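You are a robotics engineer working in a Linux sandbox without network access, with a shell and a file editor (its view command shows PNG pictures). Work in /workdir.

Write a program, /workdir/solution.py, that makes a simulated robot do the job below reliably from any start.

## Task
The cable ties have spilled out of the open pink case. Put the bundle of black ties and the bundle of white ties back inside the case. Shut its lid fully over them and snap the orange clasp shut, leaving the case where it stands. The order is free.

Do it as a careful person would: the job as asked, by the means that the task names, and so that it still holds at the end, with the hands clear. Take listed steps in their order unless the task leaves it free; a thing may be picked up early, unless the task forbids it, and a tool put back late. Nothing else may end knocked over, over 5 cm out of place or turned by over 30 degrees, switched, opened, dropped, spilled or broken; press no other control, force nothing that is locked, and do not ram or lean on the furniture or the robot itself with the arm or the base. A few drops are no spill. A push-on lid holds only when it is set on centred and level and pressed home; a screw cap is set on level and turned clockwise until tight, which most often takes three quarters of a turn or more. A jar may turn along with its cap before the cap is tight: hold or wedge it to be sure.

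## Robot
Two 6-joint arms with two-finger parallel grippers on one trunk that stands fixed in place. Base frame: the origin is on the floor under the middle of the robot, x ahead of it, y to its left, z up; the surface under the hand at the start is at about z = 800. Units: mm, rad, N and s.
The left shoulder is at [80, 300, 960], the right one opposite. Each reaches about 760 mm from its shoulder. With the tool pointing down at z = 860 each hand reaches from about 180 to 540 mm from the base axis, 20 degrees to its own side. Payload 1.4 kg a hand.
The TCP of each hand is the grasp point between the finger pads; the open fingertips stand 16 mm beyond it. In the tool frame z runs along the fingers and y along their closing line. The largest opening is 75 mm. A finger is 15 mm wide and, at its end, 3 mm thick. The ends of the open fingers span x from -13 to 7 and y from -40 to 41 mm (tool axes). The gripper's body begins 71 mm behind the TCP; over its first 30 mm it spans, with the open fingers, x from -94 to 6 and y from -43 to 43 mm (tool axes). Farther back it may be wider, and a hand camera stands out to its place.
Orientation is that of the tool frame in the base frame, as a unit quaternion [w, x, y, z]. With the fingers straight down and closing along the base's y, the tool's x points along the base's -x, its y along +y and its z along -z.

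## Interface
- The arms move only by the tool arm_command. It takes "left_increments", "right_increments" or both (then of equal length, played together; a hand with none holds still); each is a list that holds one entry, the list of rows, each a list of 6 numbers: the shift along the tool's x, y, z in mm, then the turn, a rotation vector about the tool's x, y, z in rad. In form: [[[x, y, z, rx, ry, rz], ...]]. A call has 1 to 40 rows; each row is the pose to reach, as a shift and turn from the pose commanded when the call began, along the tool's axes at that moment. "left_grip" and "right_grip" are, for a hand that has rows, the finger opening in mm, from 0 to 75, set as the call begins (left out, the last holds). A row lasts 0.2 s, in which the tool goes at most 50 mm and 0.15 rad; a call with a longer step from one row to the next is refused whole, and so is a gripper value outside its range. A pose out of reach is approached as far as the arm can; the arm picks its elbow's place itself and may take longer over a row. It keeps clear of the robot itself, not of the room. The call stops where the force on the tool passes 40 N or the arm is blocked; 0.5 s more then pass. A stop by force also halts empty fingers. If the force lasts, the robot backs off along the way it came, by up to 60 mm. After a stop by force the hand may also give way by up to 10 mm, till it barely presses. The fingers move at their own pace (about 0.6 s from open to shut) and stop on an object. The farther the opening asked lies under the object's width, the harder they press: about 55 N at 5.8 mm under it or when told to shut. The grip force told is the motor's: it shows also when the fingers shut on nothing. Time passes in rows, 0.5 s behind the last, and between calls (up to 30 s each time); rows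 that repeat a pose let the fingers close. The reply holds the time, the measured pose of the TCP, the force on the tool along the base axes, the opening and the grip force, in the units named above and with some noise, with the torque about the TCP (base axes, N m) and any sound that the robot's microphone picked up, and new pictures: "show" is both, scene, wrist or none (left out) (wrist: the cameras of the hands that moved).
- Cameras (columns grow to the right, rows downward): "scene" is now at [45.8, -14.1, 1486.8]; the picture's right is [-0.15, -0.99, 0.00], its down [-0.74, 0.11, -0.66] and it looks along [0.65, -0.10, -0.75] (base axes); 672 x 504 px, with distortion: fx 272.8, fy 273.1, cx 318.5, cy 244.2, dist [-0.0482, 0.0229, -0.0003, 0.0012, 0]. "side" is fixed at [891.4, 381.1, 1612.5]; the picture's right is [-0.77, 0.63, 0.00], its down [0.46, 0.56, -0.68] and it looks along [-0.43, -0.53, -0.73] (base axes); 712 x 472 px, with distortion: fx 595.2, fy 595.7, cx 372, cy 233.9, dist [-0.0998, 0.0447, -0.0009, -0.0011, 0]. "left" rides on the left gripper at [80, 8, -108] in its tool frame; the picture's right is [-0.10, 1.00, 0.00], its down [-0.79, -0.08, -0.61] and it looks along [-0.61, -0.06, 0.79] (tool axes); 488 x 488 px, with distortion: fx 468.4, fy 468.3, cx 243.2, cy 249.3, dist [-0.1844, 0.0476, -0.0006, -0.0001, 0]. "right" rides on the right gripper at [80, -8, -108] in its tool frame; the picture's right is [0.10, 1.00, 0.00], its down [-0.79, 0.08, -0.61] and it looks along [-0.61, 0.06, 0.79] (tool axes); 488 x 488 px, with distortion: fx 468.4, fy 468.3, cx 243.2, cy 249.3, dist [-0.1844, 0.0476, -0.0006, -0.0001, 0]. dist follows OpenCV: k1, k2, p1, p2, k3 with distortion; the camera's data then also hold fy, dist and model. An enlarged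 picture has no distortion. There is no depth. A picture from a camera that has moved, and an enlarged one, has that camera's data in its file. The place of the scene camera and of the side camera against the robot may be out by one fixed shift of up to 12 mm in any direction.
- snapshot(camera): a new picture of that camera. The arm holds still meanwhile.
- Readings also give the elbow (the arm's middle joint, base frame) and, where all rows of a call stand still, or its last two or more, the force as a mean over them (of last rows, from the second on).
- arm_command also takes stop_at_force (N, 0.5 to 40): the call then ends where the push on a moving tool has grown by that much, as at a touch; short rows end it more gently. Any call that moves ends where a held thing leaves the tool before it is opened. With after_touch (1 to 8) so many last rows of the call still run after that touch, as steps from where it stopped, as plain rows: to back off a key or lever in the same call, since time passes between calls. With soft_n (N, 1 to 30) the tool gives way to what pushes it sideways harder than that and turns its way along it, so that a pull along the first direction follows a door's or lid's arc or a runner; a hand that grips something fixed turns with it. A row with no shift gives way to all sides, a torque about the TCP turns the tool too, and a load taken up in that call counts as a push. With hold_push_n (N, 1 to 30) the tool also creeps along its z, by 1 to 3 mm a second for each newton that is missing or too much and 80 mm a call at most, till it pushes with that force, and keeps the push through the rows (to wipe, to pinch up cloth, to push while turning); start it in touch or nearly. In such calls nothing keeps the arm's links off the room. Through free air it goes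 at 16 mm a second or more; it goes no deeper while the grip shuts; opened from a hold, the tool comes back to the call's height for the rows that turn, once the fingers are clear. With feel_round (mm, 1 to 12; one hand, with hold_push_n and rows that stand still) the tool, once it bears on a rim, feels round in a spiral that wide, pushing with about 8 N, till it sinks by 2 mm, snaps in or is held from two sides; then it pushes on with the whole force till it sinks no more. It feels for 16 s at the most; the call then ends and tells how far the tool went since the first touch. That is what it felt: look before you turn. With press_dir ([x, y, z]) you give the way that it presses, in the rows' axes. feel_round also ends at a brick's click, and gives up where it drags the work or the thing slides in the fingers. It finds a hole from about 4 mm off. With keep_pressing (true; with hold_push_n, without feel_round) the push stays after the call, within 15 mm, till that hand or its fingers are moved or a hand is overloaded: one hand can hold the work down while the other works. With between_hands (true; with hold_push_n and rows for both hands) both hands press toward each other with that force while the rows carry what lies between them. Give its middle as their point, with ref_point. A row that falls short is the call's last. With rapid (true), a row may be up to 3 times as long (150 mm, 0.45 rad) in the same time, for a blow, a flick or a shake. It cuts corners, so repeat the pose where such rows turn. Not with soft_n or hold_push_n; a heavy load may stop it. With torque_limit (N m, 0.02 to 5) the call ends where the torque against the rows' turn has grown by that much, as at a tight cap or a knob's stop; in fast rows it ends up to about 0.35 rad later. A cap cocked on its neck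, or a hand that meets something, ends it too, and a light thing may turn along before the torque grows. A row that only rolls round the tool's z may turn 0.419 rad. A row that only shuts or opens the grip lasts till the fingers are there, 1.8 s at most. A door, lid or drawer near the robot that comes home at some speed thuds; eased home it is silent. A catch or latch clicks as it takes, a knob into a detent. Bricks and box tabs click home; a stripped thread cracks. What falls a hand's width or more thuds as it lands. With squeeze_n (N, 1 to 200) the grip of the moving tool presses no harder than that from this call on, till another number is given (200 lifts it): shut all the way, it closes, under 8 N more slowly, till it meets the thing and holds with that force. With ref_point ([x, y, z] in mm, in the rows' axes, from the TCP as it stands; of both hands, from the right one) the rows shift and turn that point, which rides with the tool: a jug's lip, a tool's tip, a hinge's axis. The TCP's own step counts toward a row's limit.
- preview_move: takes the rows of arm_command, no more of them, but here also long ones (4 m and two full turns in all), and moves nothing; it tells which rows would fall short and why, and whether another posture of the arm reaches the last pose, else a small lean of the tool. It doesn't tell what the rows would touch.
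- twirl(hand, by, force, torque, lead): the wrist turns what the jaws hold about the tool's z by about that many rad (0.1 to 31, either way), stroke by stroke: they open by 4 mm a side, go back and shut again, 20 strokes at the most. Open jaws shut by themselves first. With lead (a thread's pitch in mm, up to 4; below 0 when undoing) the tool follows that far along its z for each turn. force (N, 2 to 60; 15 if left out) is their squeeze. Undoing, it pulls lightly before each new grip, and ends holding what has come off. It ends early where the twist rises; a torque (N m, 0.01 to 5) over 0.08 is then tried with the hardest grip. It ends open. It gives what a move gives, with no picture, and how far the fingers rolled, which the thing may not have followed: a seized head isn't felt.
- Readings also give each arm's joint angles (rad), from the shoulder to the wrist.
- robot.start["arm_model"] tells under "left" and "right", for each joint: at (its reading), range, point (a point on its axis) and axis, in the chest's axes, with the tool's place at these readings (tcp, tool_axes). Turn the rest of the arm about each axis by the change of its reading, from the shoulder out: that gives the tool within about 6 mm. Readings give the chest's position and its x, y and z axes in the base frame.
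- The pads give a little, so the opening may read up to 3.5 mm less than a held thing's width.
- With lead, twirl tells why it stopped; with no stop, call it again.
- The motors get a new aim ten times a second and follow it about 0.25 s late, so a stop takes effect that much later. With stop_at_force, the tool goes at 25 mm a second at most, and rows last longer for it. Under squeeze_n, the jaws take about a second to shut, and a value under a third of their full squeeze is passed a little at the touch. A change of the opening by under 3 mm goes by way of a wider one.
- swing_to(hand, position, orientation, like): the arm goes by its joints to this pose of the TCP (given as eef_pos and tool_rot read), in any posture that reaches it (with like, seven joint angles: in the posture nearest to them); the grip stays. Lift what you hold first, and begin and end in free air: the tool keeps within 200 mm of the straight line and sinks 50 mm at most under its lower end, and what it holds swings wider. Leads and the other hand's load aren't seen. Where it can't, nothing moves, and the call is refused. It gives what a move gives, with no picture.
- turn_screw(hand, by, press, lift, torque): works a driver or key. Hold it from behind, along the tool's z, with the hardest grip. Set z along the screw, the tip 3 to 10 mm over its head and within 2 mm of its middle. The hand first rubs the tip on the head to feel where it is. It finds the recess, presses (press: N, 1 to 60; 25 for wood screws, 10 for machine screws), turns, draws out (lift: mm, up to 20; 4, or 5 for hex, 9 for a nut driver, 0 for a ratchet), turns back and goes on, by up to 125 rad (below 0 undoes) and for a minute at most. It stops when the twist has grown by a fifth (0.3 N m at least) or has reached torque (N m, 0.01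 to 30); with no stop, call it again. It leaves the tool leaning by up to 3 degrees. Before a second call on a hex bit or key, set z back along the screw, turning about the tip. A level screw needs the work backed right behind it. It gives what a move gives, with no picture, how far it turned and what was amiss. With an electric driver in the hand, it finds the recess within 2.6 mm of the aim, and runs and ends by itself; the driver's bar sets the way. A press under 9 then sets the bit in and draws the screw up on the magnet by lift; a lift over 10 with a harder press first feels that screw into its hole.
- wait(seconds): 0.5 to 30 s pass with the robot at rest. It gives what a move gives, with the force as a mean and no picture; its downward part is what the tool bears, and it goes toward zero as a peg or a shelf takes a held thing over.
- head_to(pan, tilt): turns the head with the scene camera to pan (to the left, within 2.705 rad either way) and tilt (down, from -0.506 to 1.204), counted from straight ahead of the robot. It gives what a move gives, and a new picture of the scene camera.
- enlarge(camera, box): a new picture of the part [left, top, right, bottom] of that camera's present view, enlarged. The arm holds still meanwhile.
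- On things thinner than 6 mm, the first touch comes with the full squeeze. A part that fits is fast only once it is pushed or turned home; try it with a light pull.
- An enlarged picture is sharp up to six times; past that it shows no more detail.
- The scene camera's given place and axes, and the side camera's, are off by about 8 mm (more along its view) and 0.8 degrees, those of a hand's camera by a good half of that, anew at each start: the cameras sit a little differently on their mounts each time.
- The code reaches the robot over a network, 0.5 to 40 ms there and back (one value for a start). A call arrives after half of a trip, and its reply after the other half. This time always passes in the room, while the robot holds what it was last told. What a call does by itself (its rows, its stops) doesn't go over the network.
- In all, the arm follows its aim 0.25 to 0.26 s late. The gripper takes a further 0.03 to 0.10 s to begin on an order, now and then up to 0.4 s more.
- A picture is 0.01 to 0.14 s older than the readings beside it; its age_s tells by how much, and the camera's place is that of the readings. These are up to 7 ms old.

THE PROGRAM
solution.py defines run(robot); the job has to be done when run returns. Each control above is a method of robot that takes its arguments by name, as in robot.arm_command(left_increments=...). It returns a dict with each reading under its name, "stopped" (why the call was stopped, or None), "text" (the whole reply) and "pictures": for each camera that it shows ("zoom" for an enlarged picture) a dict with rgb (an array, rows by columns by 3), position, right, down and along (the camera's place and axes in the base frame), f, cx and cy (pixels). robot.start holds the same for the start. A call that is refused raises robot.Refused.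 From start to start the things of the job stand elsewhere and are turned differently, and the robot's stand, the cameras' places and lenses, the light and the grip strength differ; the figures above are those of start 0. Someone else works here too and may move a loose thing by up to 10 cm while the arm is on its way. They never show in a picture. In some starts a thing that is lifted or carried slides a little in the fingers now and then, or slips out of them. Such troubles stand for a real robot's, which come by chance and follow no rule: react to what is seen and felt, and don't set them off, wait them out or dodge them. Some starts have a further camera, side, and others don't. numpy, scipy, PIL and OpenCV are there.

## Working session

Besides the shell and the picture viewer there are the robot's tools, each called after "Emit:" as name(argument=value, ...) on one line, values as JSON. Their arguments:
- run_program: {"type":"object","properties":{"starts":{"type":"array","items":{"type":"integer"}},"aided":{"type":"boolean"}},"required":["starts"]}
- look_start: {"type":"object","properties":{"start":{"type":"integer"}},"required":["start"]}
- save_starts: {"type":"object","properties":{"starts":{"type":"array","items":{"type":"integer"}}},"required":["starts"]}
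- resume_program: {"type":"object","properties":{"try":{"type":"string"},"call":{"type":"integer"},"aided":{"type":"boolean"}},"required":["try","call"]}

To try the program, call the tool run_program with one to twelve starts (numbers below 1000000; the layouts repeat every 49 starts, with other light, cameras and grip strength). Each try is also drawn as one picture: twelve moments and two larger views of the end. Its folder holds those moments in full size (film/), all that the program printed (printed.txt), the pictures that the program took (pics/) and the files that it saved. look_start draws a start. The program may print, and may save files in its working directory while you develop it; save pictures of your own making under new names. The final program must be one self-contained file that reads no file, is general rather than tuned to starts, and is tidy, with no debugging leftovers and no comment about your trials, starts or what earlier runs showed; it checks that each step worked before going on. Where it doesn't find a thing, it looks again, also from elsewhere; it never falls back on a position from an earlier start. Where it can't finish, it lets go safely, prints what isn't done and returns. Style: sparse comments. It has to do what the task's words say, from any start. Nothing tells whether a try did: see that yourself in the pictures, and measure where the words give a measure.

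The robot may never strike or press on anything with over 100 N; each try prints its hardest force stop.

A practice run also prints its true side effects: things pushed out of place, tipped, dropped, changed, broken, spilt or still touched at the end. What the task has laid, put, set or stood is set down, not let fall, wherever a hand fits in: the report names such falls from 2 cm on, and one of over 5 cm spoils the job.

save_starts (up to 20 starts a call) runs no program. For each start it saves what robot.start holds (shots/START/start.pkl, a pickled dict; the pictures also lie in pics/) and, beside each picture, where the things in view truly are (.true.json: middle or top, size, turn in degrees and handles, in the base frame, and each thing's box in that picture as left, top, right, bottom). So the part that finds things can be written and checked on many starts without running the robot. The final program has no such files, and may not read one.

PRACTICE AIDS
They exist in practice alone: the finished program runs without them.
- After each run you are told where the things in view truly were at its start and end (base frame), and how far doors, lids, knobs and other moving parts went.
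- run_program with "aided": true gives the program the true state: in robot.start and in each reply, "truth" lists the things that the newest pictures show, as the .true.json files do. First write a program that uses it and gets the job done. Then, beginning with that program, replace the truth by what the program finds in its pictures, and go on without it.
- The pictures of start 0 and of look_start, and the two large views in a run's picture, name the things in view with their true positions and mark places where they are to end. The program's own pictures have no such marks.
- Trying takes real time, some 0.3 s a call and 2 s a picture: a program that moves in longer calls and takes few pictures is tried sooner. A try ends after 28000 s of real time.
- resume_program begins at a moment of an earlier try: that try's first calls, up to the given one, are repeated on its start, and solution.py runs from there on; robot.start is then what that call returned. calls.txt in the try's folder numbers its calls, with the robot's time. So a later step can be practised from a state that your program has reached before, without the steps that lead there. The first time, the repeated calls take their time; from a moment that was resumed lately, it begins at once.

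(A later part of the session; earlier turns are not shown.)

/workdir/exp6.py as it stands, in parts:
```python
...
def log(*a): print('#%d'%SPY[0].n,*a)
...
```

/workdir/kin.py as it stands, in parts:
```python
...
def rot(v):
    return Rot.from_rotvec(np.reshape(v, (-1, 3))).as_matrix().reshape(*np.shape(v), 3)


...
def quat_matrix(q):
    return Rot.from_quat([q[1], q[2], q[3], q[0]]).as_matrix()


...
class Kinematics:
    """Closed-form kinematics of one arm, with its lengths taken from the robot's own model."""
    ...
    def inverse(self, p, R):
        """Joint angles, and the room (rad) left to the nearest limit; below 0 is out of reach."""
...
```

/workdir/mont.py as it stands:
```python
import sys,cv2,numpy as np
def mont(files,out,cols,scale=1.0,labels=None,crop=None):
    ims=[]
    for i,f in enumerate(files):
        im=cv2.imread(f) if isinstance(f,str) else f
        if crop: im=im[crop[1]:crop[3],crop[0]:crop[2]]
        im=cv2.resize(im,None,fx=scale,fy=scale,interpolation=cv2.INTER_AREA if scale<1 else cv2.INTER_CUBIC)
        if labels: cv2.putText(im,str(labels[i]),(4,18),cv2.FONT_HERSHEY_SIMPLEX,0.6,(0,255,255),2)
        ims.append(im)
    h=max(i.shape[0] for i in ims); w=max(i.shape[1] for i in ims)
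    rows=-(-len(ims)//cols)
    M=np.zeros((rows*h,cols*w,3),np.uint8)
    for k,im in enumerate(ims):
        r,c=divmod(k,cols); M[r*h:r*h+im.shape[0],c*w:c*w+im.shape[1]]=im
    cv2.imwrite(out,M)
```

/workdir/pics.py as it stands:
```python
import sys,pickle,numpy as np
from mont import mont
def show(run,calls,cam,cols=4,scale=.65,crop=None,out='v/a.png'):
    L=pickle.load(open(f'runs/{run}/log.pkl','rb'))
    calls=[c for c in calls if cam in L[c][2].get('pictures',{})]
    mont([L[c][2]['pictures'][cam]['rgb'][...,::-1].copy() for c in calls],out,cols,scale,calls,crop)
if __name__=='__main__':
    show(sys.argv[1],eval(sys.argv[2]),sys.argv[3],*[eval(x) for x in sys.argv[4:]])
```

Emit:
run_program(starts=[47], aided=true)

```text
start 47: the program ran to its end; ended at 165 s after 76 calls; force stops 0; side effects: none; picture: runs/016_start47/film.png
truly, at the start (base frame, mm): black cable tie bundle middle [354.0, 138.0, 806.0], turned -9.0 degrees; pink case middle [433.0, -98.0, 818.0], turned 9.0 degrees; white cable tie bundle middle [629.0, 35.0, 806.0], turned 53.0 degrees; pink case lid middle [421.0, -16.0, 889.0], turned to 110.0 degrees (shut 0.0, open 110.0); orange case clasp middle [544.0, -81.0, 815.0], turned to 70.0 degrees (shut 0.0, open 70.0); green pen middle [342.0, 257.0, 804.0], turned -110.0 degrees; wound stator middle [420.0, -429.0, 824.0], turned 178.0 degrees; wound stator middle [464.0, -430.0, 861.0], turned -92.0 degrees; wound stator middle [508.0, -429.0, 898.0], turned 179.0 degrees; wound stator middle [508.0, -430.0, 824.0], turned -89.0 degrees; wound stator middle [552.0, -429.0, 861.0], turned 179.0 degrees; wound stator middle [552.0, -431.0, 935.0], turned 180.0 degrees; slotted stator middle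 [372.0, 500.0, 836.0], turned -149.0 degrees; wound stator middle [419.0, -521.0, 861.0], turned -88.0 degrees; wound stator middle [375.0, -522.0, 824.0], turned 179.0 degrees; tally book middle [594.0, 223.0, 804.0], turned -172.0 degrees
truly, at the end (base frame, mm): black cable tie bundle middle [418.0, -86.0, 810.0], turned 11.0 degrees; pink case middle [425.0, -105.0, 818.0], turned 12.0 degrees; white cable tie bundle middle [422.0, -128.0, 810.0], turned 9.0 degrees; pink case lid middle [426.0, -106.0, 841.0], turned to -0.0 degrees (shut 0.0, open 110.0); orange case clasp middle [535.0, -83.0, 819.0], turned to 52.6 degrees (shut 0.0, open 70.0); black-grip vice lever middle [808.0, -50.0, 930.0], turned to 0.0 degrees (shut 0.0, open 100.0); slotted stator middle [372.0, 500.0, 836.0], turned -149.0 degrees; tally book middle [594.0, 223.0, 804.0], turned -172.0 degrees; green pen middle [342.0, 257.0, 804.0], turned -110.0 degrees; wound stator middle [508.0, -429.0, 898.0], turned 179.0 degrees; wound stator middle [552.0, -429.0, 861.0], turned 179.0 degrees; wound stator middle [552.0, -431.0, 935.0], turned 180.0 degrees; wound stator middle [596.0, -429.0, 898.0], turned -88.0 degrees; wound stator middle [508.0, -430.0, 824.0], turned -89.0 degrees; wound stator middle [464.0, -430.0, 861.0], turned -92.0 degrees; wound stator middle [596.0, -429.0, 824.0], turned -90.0 degrees
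truly, parts that move: pink case lid turns from 0 (shut) to 110 (open) degrees: 110 at the start, -0 to 110 on the way, -0 at the end; orange case clasp turns from 0 (shut) to 70 (open) degrees: 70 at the start, 52.3 to 70 on the way, 52.6 at the end; black-grip vice lever turns from 0 (shut) to 100 (open) degrees: 0 at the start, 0 to 0 on the way, 0 at the end; black-grip vice jaw slides from -14 (shut) to 2 (open) mm: -0 at the start, -0 to -0 on the way, -0 at the end
#4 survey black [341. 126. 806.] 0.87
#4 survey white [614.  20. 806.] 0.76
#4 plan_carry right [13.53  0.21 -0.01 -0.02  0.83 -4.15 21.14  0.   -0.05  0.   -0.22  1.  ] 3.4
#6 look case 736 0.95 [0.3 0.  0. ] [110.2  71. ]
#8 look case 968 0.99 [-0.1  0.6  0. ] [109.9  69.8]
#10 look for black [5. 0. 0.] 0.88
#16 gripped 25.2 [-0.3 -1.   2. ]
#19 look case 624 0.97 [ 1.2 -3.2  0. ] [110.   69.8]
#19 lay [-0.45 21.14  0.    0.    0.   -0.08  0.97] 0.5099868305870846
#22 release 24.9
#26 look case 568 1.0 [ 0.5 -3.1  0. ] [110.1  69.9]
#26 in case black [ 1.1 20.1  9. ] 0.7 True
#26 #26 case d[ 2. -4.  0.] dyaw 1.0 tilt 0 lid 110.0 clasp 70.0
#26 plan_carry right [-10.36  -0.82  -0.14   0.28   0.21  -0.44 -19.96   7.32  -0.01  -0.01  -0.03   0.09] 11.4
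#28 look for white [8. 8. 0.] 0.86
#34 gripped 25.0 [-0.7  2.4  1.8]
#37 look case 636 1.0 [ 0.8 -0.7  0. ] [109.9  69. ]
#37 lay [  0.4  -21.13   0.13   0.     0.    -0.02   0.5 ] 0.3190372482091539
#42 release 24.8
#46 look case 272 1.0 [4.7 1.4 0. ] [112.6  68.9]
#46 in case white [ -0.8 -22.2   9. ] 0.64 True
#46 #46 case d[ 6. -3.  0.] dyaw 2.0 tilt 0 lid 110.0 clasp 70.0
#46 plan_lid right [-44.26  24.     0.23   0.09   0.04  -0.05] 1.0
   # 50 None {'heard': 'thud'}
#55 lid -0.4802733307434698
#55 #55 case d[ 6. -4.  0.] dyaw 2.0 tilt 0 lid -0.0 clasp 70.0
#55 plan_pinch right [0.38 0.37 0.   0.   0.35] 1.9
#57 look case 440 1.0 [ 1.2 -0.7  0. ] [-0.4 71.7]
#64 pinched 25.8 [ 1.1 -0.4  5.4] #64 case d[ 6. -4.  0.] dyaw 2.0 tilt 0 lid -0.0 clasp 69.9
#65     61.0 [0.1 0.6 0.3] 25.8 #65 case d[ 6. -4.  0.] dyaw 2.0 tilt 0 lid -0.0 clasp 70.0
#66     51.0 [-1.8  0.  -3.6] 25.8 #66 case d[ 3. -5.  0.] dyaw 2.0 tilt 0 lid -0.0 clasp 67.6
#67     40.0 [-4.4 -0.2 -5.3] 25.8 #67 case d[-2. -6.  1.] dyaw 2.0 tilt 0 lid -0.0 clasp 63.9
#68     30.0 [-5.4 -1.1 -3.6] 25.8 #68 case d[-6. -8.  2.] dyaw 2.0 tilt 1 lid -0.0 clasp 59.5
#69     19.0 [-6.4 -2.1 -3.1] 25.8 #69 case d[-10.  -9.   3.] dyaw 2.0 tilt 2 lid -0.0 clasp 55.1
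#70     9.0 [-5.7 -1.6 -0.4] 25.8 #70 case d[-13.  -9.   5.] dyaw 2.0 tilt 3 lid -0.0 clasp 52.4
#74    settled [-0.8  0.3  3.7] 25.8 #74 case d[-8. -7.  6.] dyaw 3.0 tilt 4 lid -0.0 clasp 52.3
#76 off #76 case d[-8. -7.  0.] dyaw 3.0 tilt 0 lid -0.0 clasp 52.6
```

```bash
cd /workdir && python3 - <<'E'
import pickle,numpy as np
L=pickle.load(open('runs/016_start47/log.pkl','rb'))
for i in range(57,77):
    o=L[i][2]; print(i,L[i][0],o.get('time_s'),o.get('right_eef_pos'),o.get('right_finger_gap'),o.get('right_grip_force'),len(L[i][1].get('right_increments',[[]])[0]))
L=pickle.load(open('runs/014_start47/log.pkl','rb'))
for i in range(18,24):
    o=L[i][2]; print(i,L[i][0],o.get('time_s'),o.get('right_eef_pos'),o.get('right_finger_gap'),o.get('right_grip_force'))
E
python3 pics.py 016_start47 "[10,19,26,46,57,64,74,76]" right 4 .8
```

```text
57 snapshot None None None None 0
58 arm_command 144.4 [552.3, -90.6, 856.4] 42.3 0.0 5
59 arm_command 145.9 [562.0, -85.9, 825.1] 42.3 0.0 5
60 arm_command 146.7 [563.8, -84.7, 824.2] 42.3 0.1 1
61 arm_command 147.4 [561.3, -83.8, 823.7] 42.3 0.1 1
62 arm_command 148.1 [560.1, -85.7, 823.4] 42.3 0.2 1
63 arm_command 150.8 [564.4, -85.1, 832.1] 25.8 5.8 2
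64 arm_command 152.1 [564.1, -84.6, 831.8] 25.8 5.1 4
65 arm_command 153.4 [561.1, -84.1, 830.4] 25.8 5.1 4
66 arm_command 154.8 [556.5, -85.3, 830.2] 25.8 5.5 4
67 arm_command 156.2 [550.4, -86.3, 831.8] 25.8 4.6 4
68 arm_command 157.5 [545.3, -88.0, 835.9] 25.8 4.9 4
69 arm_command 158.9 [539.7, -89.9, 838.1] 25.8 5.5 4
70 arm_command 160.2 [535.4, -90.4, 841.9] 25.8 4.7 4
71 arm_command 161.2 [537.0, -89.4, 842.7] 25.8 5.4 1
72 arm_command 161.9 [537.5, -90.0, 842.6] 25.8 5.3 1
73 arm_command 162.6 [540.4, -88.4, 845.5] 25.8 5.3 1
74 arm_command 163.4 [540.4, -88.4, 845.7] 25.8 5.0 1
75 arm_command 164.5 [544.3, -86.7, 849.2] 41.7 0.0 2
76 arm_command 165.5 [548.4, -86.8, 890.3] 41.7 0.0 2
18 arm_command 42.8 [558.4, -85.7, 825.9] 44.7 0.0
19 arm_command 45.0 [558.4, -85.5, 826.0] 26.1 0.6
20 arm_command 46.5 [558.4, -85.5, 826.0] 26.1 0.7
21 arm_command 47.9 [554.5, -86.6, 832.7] 26.1 1.3
22 arm_command 49.2 [548.0, -88.3, 837.4] 26.1 0.5
23 arm_command 50.4 [545.8, -88.5, 837.9] 44.7 0.0
```

View /workdir/v/a.png

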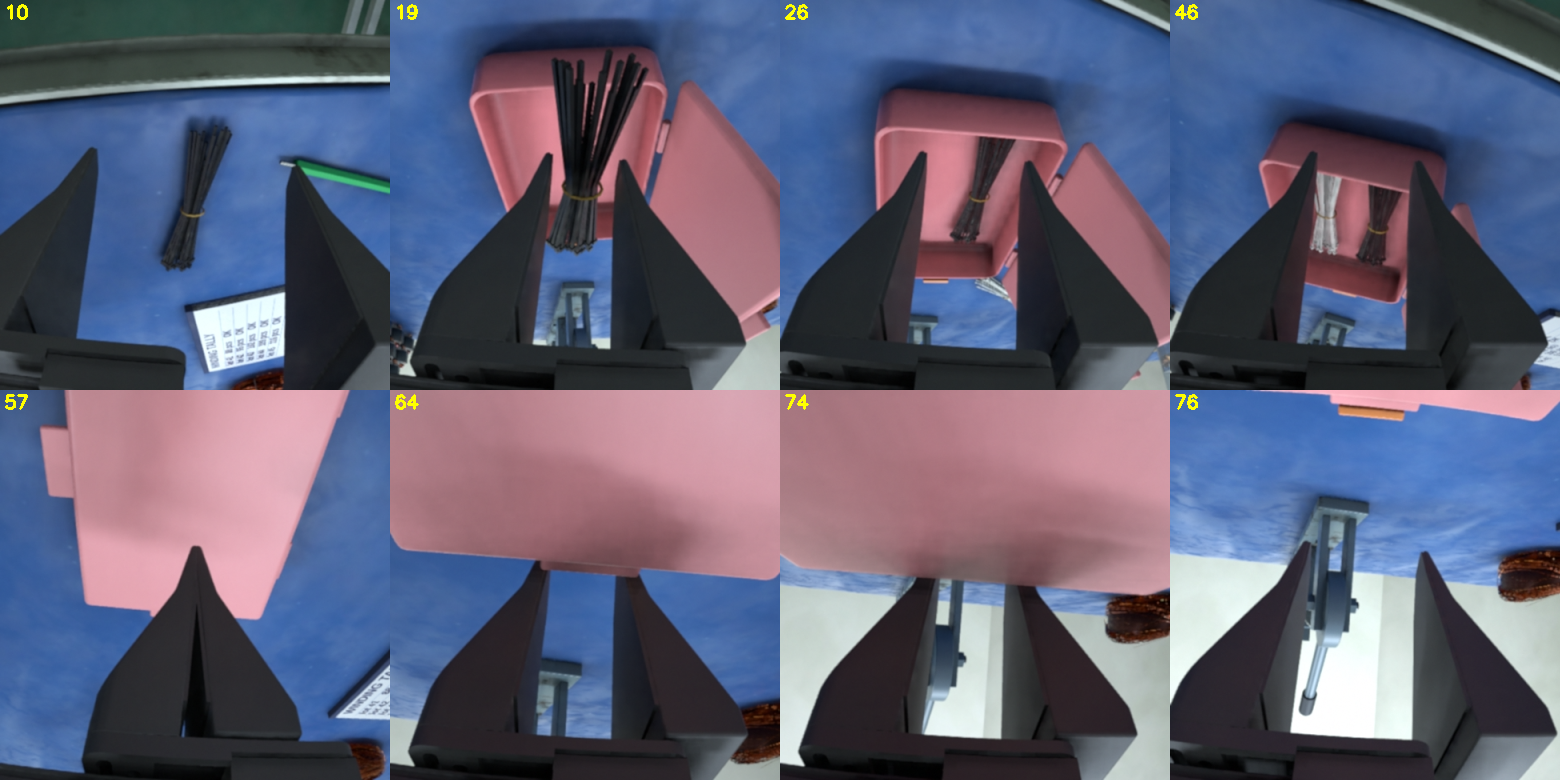

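```bash
cd /workdir && cat > t20.py <<'E'
import pickle,sys
from kin import *
np.set_printoptions(suppress=True,precision=2,linewidth=200)
def trace(run,side='right'):
    L=pickle.load(open(f'runs/{run}/log.pkl','rb')); K=Kinematics(L[0][2],side)
    rd=lambda o:(np.array(o[side+'_eef_pos']),quat_matrix(o[side+'_tool_rot']))
    cmd=rd(L[0][2]); out=[]
    for i,(n,kw,o) in enumerate(L):
        if n=='arm_command' and side+'_increments' in kw:
            rows=np.array(kw[side+'_increments'][0]); P=cmd[0]+rows[:,:3]@cmd[1].T; R=cmd[1]@rot(rows[:,3:])
            qc=K.inverse(P,R)[0]; cmd=P[-1],R[-1]
            if o['stopped'] or any('out of reach' in k for k in o): cmd=rd(o)
            out.append((i,qc,K.inverse(*rd(o))[0],o))
    return out
if __name__=='__main__':
    T=trace(sys.argv[1]); a,b=eval(sys.argv[2]); prev=None
    for i,qc,q,o in T:
        if prev is not None and a<=i<=b: print(i,len(qc),'dcmd',np.degrees(qc[-1]-prev[0]),'dq',np.degrees(q-prev[1]),'cmd-q',np.degrees(qc[-1]-q))
        prev=qc[-1],q
E
python3 t20.py 016_start47 "(11,17)"; python3 t20.py 016_start47 "(58,75)"
```

```text
11 4 dcmd [  1.04  20.05 -35.37  18.47  19.02   2.24] dq [  0.82  21.94 -39.73  21.1   18.82   1.88] cmd-q [ 0.03 -0.61  2.28 -1.3   0.37  0.1 ]
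12 8 dcmd [ -1.65   1.35  11.89 -13.43  -0.66  -1.84] dq [ -1.38  -0.12  13.37 -13.96  -0.01  -1.5 ] cmd-q [-0.24  0.86  0.81 -0.77 -0.27 -0.24]
13 1 dcmd [-0.04  0.11  0.31 -0.42 -0.05  0.03] dq [ 0.01 -0.02  0.02  0.    0.    0.01] cmd-q [-0.29  1.    1.09 -1.19 -0.33 -0.22]
14 1 dcmd [-0.05  0.13  0.28 -0.42 -0.06  0.01] dq [ 0.   -0.05  0.12 -0.07  0.    0.  ] cmd-q [-0.35  1.18  1.25 -1.54 -0.39 -0.21]
15 1 dcmd [-0.06  0.19  0.16 -0.35 -0.06  0.01] dq [-0.02 -0.21  0.46 -0.4  -0.07 -0.27] cmd-q [-0.38  1.58  0.96 -1.49 -0.37  0.07]
16 2 dcmd [0. 0. 0. 0. 0. 0.] dq [-0.1   0.1  -0.18  0.27 -0.15 -0.06] cmd-q [-0.28  1.48  1.14 -1.76 -0.22  0.13]
17 4 dcmd [  1.8   -2.75 -12.65  14.13   0.83   1.79] dq [  1.56   1.32 -14.16  14.26   0.36   1.9 ] cmd-q [-0.04 -2.59  2.65 -1.9   0.25  0.01]
58 5 dcmd [ -2.2   20.57 -28.69  -4.33   3.37  -0.91] dq [ -2.26  21.07 -28.42  -3.73   3.32  -1.49] cmd-q [ 0.09  0.13 -0.19 -1.09  0.26  0.79]
59 5 dcmd [-0.15  2.2   4.57 -6.48 -0.27 -0.66] dq [ 0.05  1.43  4.48 -7.38 -0.03 -0.01] cmd-q [-0.11  0.9  -0.11 -0.19  0.02  0.14]
60 1 dcmd [ 0.19  0.15 -1.21  0.33  0.01  0.8 ] dq [ 0.01  0.9  -1.55  0.51 -0.02  0.35] cmd-q [ 0.07  0.14  0.24 -0.37  0.05  0.59]
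61 1 dcmd [ 0.17 -1.38  1.38 -0.35  0.03  0.05] dq [ 0.18  0.05 -0.04  0.49  0.06  0.42] cmd-q [ 0.07 -1.28  1.65 -1.21  0.02  0.21]
62 1 dcmd [-0.18 -0.69  0.69 -0.69 -0.06 -0.75] dq [-0.12 -2.25  4.54 -2.79 -0.04 -0.37] cmd-q [ 0.01  0.28 -2.2   0.89  0.01 -0.17]
63 2 dcmd [0. 0. 0. 0. 0. 0.] dq [-0.06 -0.03 -1.78  0.78  0.17 -0.12] cmd-q [ 0.07  0.31 -0.43  0.11 -0.16 -0.04]
64 4 dcmd [0. 0. 0. 0. 0. 0.] dq [ 0.06 -0.05  0.16 -0.11  0.02  0.06] cmd-q [ 0.01  0.36 -0.59  0.22 -0.18 -0.1 ]
65 4 dcmd [  0.54  -8.3   15.7  -11.2    1.14  -0.13] dq [  0.42  -7.43  15.24 -11.36   0.82  -0.02] cmd-q [ 0.13 -0.5  -0.13  0.38  0.14 -0.22]
66 4 dcmd [ 0.36 -6.03 11.26 -9.02  0.95 -0.07] dq [ 0.34 -5.42 10.96 -8.74  0.81 -0.14] cmd-q [ 0.15 -1.11  0.17  0.09  0.28 -0.15]
67 4 dcmd [ 0.4  -5.04  9.51 -8.27  0.98 -0.11] dq [ 0.46 -4.61  8.96 -7.31  0.95  0.01] cmd-q [ 0.08 -1.54  0.72 -0.86  0.31 -0.27]
68 4 dcmd [ 0.44 -4.38  8.51 -7.93  1.02 -0.16] dq [ 0.42 -4.75  8.93 -8.11  1.11 -0.21] cmd-q [ 0.09 -1.17  0.3  -0.68  0.22 -0.22]
69 4 dcmd [ 0.48 -3.83  7.82 -7.8   1.05 -0.22] dq [ 0.45 -4.07  8.31 -8.2   1.17 -0.18] cmd-q [ 0.12 -0.93 -0.19 -0.28  0.1  -0.26]
70 4 dcmd [ 0.51 -3.3   7.29 -7.79  1.08 -0.28] dq [ 0.5  -3.08  6.12 -6.5   1.06 -0.16] cmd-q [ 0.13 -1.15  0.98 -1.58  0.12 -0.37]
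71 1 dcmd [-0.15  0.03 -0.75 -0.52 -0.19 -0.11] dq [-0.02  0.07 -0.1  -0.38 -0.16 -0.13] cmd-q [ 0.   -1.19  0.33 -1.72  0.1  -0.36]
72 1 dcmd [-0.11 -0.05 -0.54 -0.14  0.07  0.03] dq [-0.1   0.05 -0.05 -0.01 -0.06 -0.08] cmd-q [-0.01 -1.28 -0.16 -1.85  0.23 -0.25]
73 1 dcmd [ 0.09 -0.1  -0.44 -0.13  0.13  0.18] dq [ 0.07 -0.01 -0.32 -0.39  0.17  0.04] cmd-q [ 0.01 -1.37 -0.28 -1.59  0.19 -0.11]
74 1 dcmd [0. 0. 0. 0. 0. 0.] dq [ 0.   -0.02 -0.02  0.04  0.    0.  ] cmd-q [ 0.01 -1.35 -0.26 -1.62  0.19 -0.11]
75 2 dcmd [0. 0. 0. 0. 0. 0.] dq [-0.03 -0.04 -0.25 -0.76 -0.04 -0.02] cmd-q [ 0.03 -1.31 -0.01 -0.86  0.23 -0.09]
```

```bash
cd /workdir && wc -l *.py | tail -50 && cat kin.py arm.py
```

```text
   130 arm.py
    38 base0.py
    16 build.py
    52 dev.py
    18 exp1.py
    22 exp2.py
    32 exp3.py
    79 exp4.py
     9 exp5.py
    27 exp6.py
   107 fit0.py
    54 fit1.py
   103 kin.py
    10 lay.py
    15 mont.py
    34 off.py
     8 pics.py
   211 plan.py
  1233 solution.py
    72 spy.py
    12 summ.py
    34 t1.py
    21 t10.py
    22 t11.py
    11 t12.py
    19 t13.py
    15 t14.py
    29 t15.py
    11 t16.py
    31 t17.py
    18 t18.py
    22 t19.py
    12 t2.py
    19 t20.py
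     9 t3.py
    25 t4.py
    13 t5.py
    25 t6.py
    26 t7.py
    38 t8.py
    13 t9.py
   255 task.py
   294 vision.py
   145 world.py
  3389 total
import copy
import numpy as np
from scipy.spatial.transform import Rotation as Rot

TABLE = 800.0
UP = np.array([0.0, 0.0, 1.0])
DOWN_TOOL = np.diag([-1.0, 1.0, -1.0])


def rot(v):
    return Rot.from_rotvec(np.reshape(v, (-1, 3))).as_matrix().reshape(*np.shape(v), 3)


def rotvec(R):
    return Rot.from_matrix(R).as_rotvec()


def quat_matrix(q):
    return Rot.from_quat([q[1], q[2], q[3], q[0]]).as_matrix()


def unit(v):
    v = np.asarray(v, float)
    return v / np.maximum(np.linalg.norm(v, axis=-1, keepdims=True), 1e-9)


def wrap(a):
    return (a + np.pi) % (2 * np.pi) - np.pi


def dot(a, b):
    return (a * b).sum(-1)


class Kinematics:
    """Closed-form kinematics of one arm, with its lengths taken from the robot's own model."""

    def __init__(self, start, side):
        m = start['arm_model'][side]
        used = [0, 1, 3, 4, 5, 6]
        pts = np.array(m['point'], float)[used] + start['chest position']
        axes = unit(np.array(m['axis'], float)[used])
        at = np.array(m['at'])[used]
        self.low, self.high = np.array(m['range'])[used].T
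        self.sign = np.sign(axes[0, 2])
        self.base = np.r_[pts[0, :2], pts[1, 2]]
        self.shoulder = np.linalg.norm(pts[1, :2] - pts[0, :2])
        self.upper, self.fore = np.linalg.norm(np.diff(pts[1:4], axis=0), axis=1)
        wrist = pts[5] + axes[5] * dot(pts[4] - pts[5], axes[5])
        self.link = np.linalg.norm(wrist - pts[3])
        self.wrist = np.array(m['tool_axes']) @ (wrist - m['tcp'] - start['chest position'])
        self.bend = at[2] - np.arccos(dot(unit(pts[2] - pts[1]), unit(pts[3] - pts[2])))
        self.offset = np.zeros(6)

    def adjusted(self, x):
        other = copy.copy(self)
        other.offset, other.upper, other.fore, other.base = x[:6], self.upper + x[6], self.fore + x[7], self.base + x[8:11]
        return other

    def forward(self, q):
        """TCP, tool axes, and the elbow, forearm end and wrist points."""
        q = q + self.offset
        az = self.sign * q[..., 0]
        out = np.stack([np.cos(az), np.sin(az), 0 * az], -1)
        n = np.cross(UP, out)

        def way(pitch):
            return out * np.sin(pitch)[..., None] + UP * np.cos(pitch)[..., None]

        elbow = self.base + self.shoulder * out + self.upper * way(q[..., 1])
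        end = elbow + self.fore * way(q[..., 1] + q[..., 2] - self.bend)
        link = way(q[..., 1] + q[..., 2] + q[..., 3])
        wrist = end + self.link * link
        swing = (self.sign * (q[..., 4] - np.pi / 2))[..., None]
        roll = (self.sign * q[..., 5])[..., None]
        z = link * np.cos(swing) - n * np.sin(swing)
        x0 = np.cross(n, link)
        x = x0 * np.cos(roll) + np.cross(z, x0) * np.sin(roll)
        R = np.stack([x, np.cross(z, x), z], -1)
        return wrist - R @ self.wrist, R, np.stack([elbow, end, wrist], -2)

    def inverse(self, p, R):
        """Joint angles, and the room (rad) left to the nearest limit; below 0 is out of reach."""
        w = p + R @ self.wrist - self.base
        az = np.arctan2(w[..., 1], w[..., 0])
        out = np.stack([np.cos(az), np.sin(az), 0 * az], -1)
        n = np.cross(UP, out)
        x, z = np.broadcast_to(R[..., 0], w.shape), np.broadcast_to(R[..., 2], w.shape)
        side = np.clip(dot(z, n), -1, 1)
        link = unit(z - n * side[..., None])
        x0 = np.cross(n, link)
        roll = np.arctan2(dot(x, np.cross(z, x0)), dot(x, x0))
        end = w - self.link * link
        r, h = dot(end, out) - self.shoulder, end[..., 2]
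        c = (r * r + h * h - self.upper ** 2 - self.fore ** 2) / (2 * self.upper * self.fore)
        elbow = np.arccos(np.clip(c, -1, 1))
        q2 = np.arctan2(r, h) - np.arctan2(self.fore * np.sin(elbow), self.upper + self.fore * np.cos(elbow))
        q3 = elbow + self.bend
        q4 = wrap(np.arctan2(dot(link, out), link[..., 2]) - q2 - q3)
        q = np.stack([self.sign * az, q2, q3, q4, np.pi / 2 - self.sign * np.arcsin(side), self.sign * roll], -1)
        q = q - self.offset
        room = np.minimum(q - self.low, self.high - q).min(-1) - 0.05
        return q, np.minimum(room, np.where(c < 1, elbow - max(self.offset[2], 0), 1 - c) - 0.25)
import numpy as np
from vision import *


def between(a, b, shift, turn):
    """Poses on the straight way from pose a to pose b, without a."""
    d, w = b[0] - a[0], rotvec(a[1].T @ b[1])
    n = int(np.ceil(max(1, np.linalg.norm(d) / shift, np.linalg.norm(w) / turn)))
    t = np.arange(1, n + 1)[:, None] / n
    return a[0] + t * d, a[1] @ rot(t * w)


class Arm:
    """One arm. Its model takes joint readings to poses over the table; its camera keeps that model calibrated."""
    PLAY = np.radians([0.2, 0.75, 0.5, 0.35, 0.22, 0.26])
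    # Joint offsets, two link lengths, the shoulder's place, the camera's turn and shift on its mount.
    SPREAD = np.r_[np.radians([1.5, 1.5, 1.5, 3.5, 1.5, 3]), 4, 4, 15, 15, 3, [0.005] * 3, [4] * 3]
    DRIFT = np.r_[np.radians([0, 0.05, 0.05, 0.15, 0.1, 0.1]), 0, 0, 0.3, 0.3, 0.8, [0] * 6]

    def __init__(self, robot, side):
        self.robot, self.side = robot, side
        self.model = self.nominal = Kinematics(robot.start, side)
        self.errors, self.cov, self.looks = np.zeros(17), np.diag(self.SPREAD ** 2), 0
        self.take(robot.start)
        self.aim, self.commanded, self.lead, self.held = self.q, self.read, np.zeros(6), None

    def take(self, reply):
        self.reply = reply
        self.read = np.array(reply[self.side + '_eef_pos']), quat_matrix(reply[self.side + '_tool_rot'])
        self.q = self.nominal.inverse(*self.read)[0]
        self.gap = reply[self.side + '_finger_gap']

    def pose(self, q=None):
        return self.model.forward(self.q if q is None else q)[:2]

    def send(self, qs, grip=None, **options):
        """Plays joint vectors as rows. False where the arm was stopped on the way."""
        for first in range(0, len(qs), 40):
            p, R, _ = self.nominal.forward(np.array(qs[first:first + 40]))
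            p0, R0 = self.commanded
            call = dict(options, **{self.side + '_increments': [np.c_[(p - p0) @ R0, rotvec(R0.T @ R)].tolist()]})
            if grip is not None:
                call[self.side + '_grip'] = grip
            self.take(self.robot.arm_command(**call))
            self.commanded = p[-1], R[-1]
            if self.reply['stopped'] or any('out of reach' in key for key in self.reply):
                self.aim, self.commanded, self.lead = self.q, self.read, np.zeros(6)
                return False
        return True

    def follow(self, path, pace=40, rest=0, **options):
        """Goes through joint vectors, each joint sent a little ahead to make up for its friction."""
        rows = []
        for q in path:
            p, R, _ = self.nominal.forward(np.linspace(self.aim, q, 9))
            shift = np.linalg.norm(np.diff(p, axis=0), axis=1).max()
            turn = np.linalg.norm(rotvec(R[:-1].swapaxes(1, 2) @ R[1:]), axis=1).max()
            n = int(np.ceil(8 * max(shift / min(pace, 36), turn / min(pace / 200, 0.11), 0.01)))
            for step in np.linspace(self.aim, q, n + 1)[1:]:
                change = np.clip(4 * (step - self.aim), -self.PLAY, self.PLAY)
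                self.lead = np.clip(self.lead + change, np.minimum(self.lead, -self.PLAY), np.maximum(self.lead, self.PLAY))
                self.aim = step
                rows.append(step + self.lead)
        return self.send(rows + rows[-1:] * rest, **options)

    def line(self, p, R=None, **options):
        here = self.pose(self.aim)
        q, room = self.model.inverse(*between(here, (p, here[1] if R is None else R), 36, 0.11))
        return room.min() > -0.06 and self.follow(q, **options)

    def settle(self, within=1.5):
        for _ in range(3):
            if np.linalg.norm(self.pose()[0] - self.pose(self.aim)[0]) < within:
                break
            miss = np.clip(self.aim - self.q, -0.012, 0.012)
            back = miss * self.lead < 0
            self.lead = np.clip(self.lead + miss * (1 + back), -0.035, 0.035)
            self.send([self.aim + self.lead])

    def grip(self, gap, **options):
        self.send([self.aim + self.lead] * 2, grip=gap, **options)

    def placed(self, view, errors):
        """The hand camera's view, moved to where the model says the camera is."""
        p, R, _ = self.nominal.adjusted(errors).forward(self.q)
        place = p + R @ (self.read[1].T @ (view.p - self.read[0]) + errors[14:])
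        return view.moved(R @ rot(errors[11:14]) @ self.read[1].T, place - view.p)

    def update(self, residual, slack=()):
        """Kalman step on the model's errors and on further offsets with spread slack. Gives a surprise score,
        those offsets, and a function that adopts the result."""
        root = np.linalg.cholesky(self.cov + np.diag(self.DRIFT ** 2))
        u, cov = solve(lambda u: residual(self.errors + root @ u[:17], u[17:] * slack), np.ones(17 + len(slack)))
        errors = self.errors + root @ u[:17]

        def adopt():
            self.errors, self.cov, self.model = errors, root @ cov[:17, :17] @ root.T, self.nominal.adjusted(errors)

        return dot(u, u) + (residual(errors, u[17:] * slack) ** 2).sum(), u[17:] * slack, adopt

    def learn_mount(self, view):
        seen = fingertips(view, *self.read, self.gap) if self.gap > 60 else None
        if seen is not None:
            tips = (FINGER_RIM[2] + [0, self.gap / 2, 0]) * [[1, -1, 1], [1, 1, 1]]

            def residual(errors, _):
                (p, R, _), camera = self.nominal.adjusted(errors).forward(self.q), self.placed(view, errors)
                c = (p + tips @ R.T - camera.p) @ camera.R
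                return ((c[:, :2] / c[:, 2:] - seen) * view.K[0, 0]).ravel() / 1.5

            surprise, _, adopt = self.update(residual)
            if surprise < 20:
                adopt()

    def learn_case(self, view, fit, slack):
        """Matches the model to a fit of the case in this hand's picture; gives the case where it then stands."""
        white = np.linalg.inv(np.linalg.cholesky(fit.cov[:6, :6] * 6))

        def residual(errors, x):
            camera, case = self.placed(view, errors), fit.case.changed(np.r_[x, 0, 0])
            return white @ np.r_[rotvec(fit.case.R @ case.R.T @ camera.R @ fit.view.R.T),
                                 fit.case.world(case.local(camera.p)) - fit.view.p]

        for spread in (slack, 60):
            surprise, x, adopt = self.update(residual, np.array([1, 1, 0.005]) * spread)
            if surprise < 40:
                adopt()
                self.looks += 1
                return fit.case.changed(np.r_[x, 0, 0])
        return None
```

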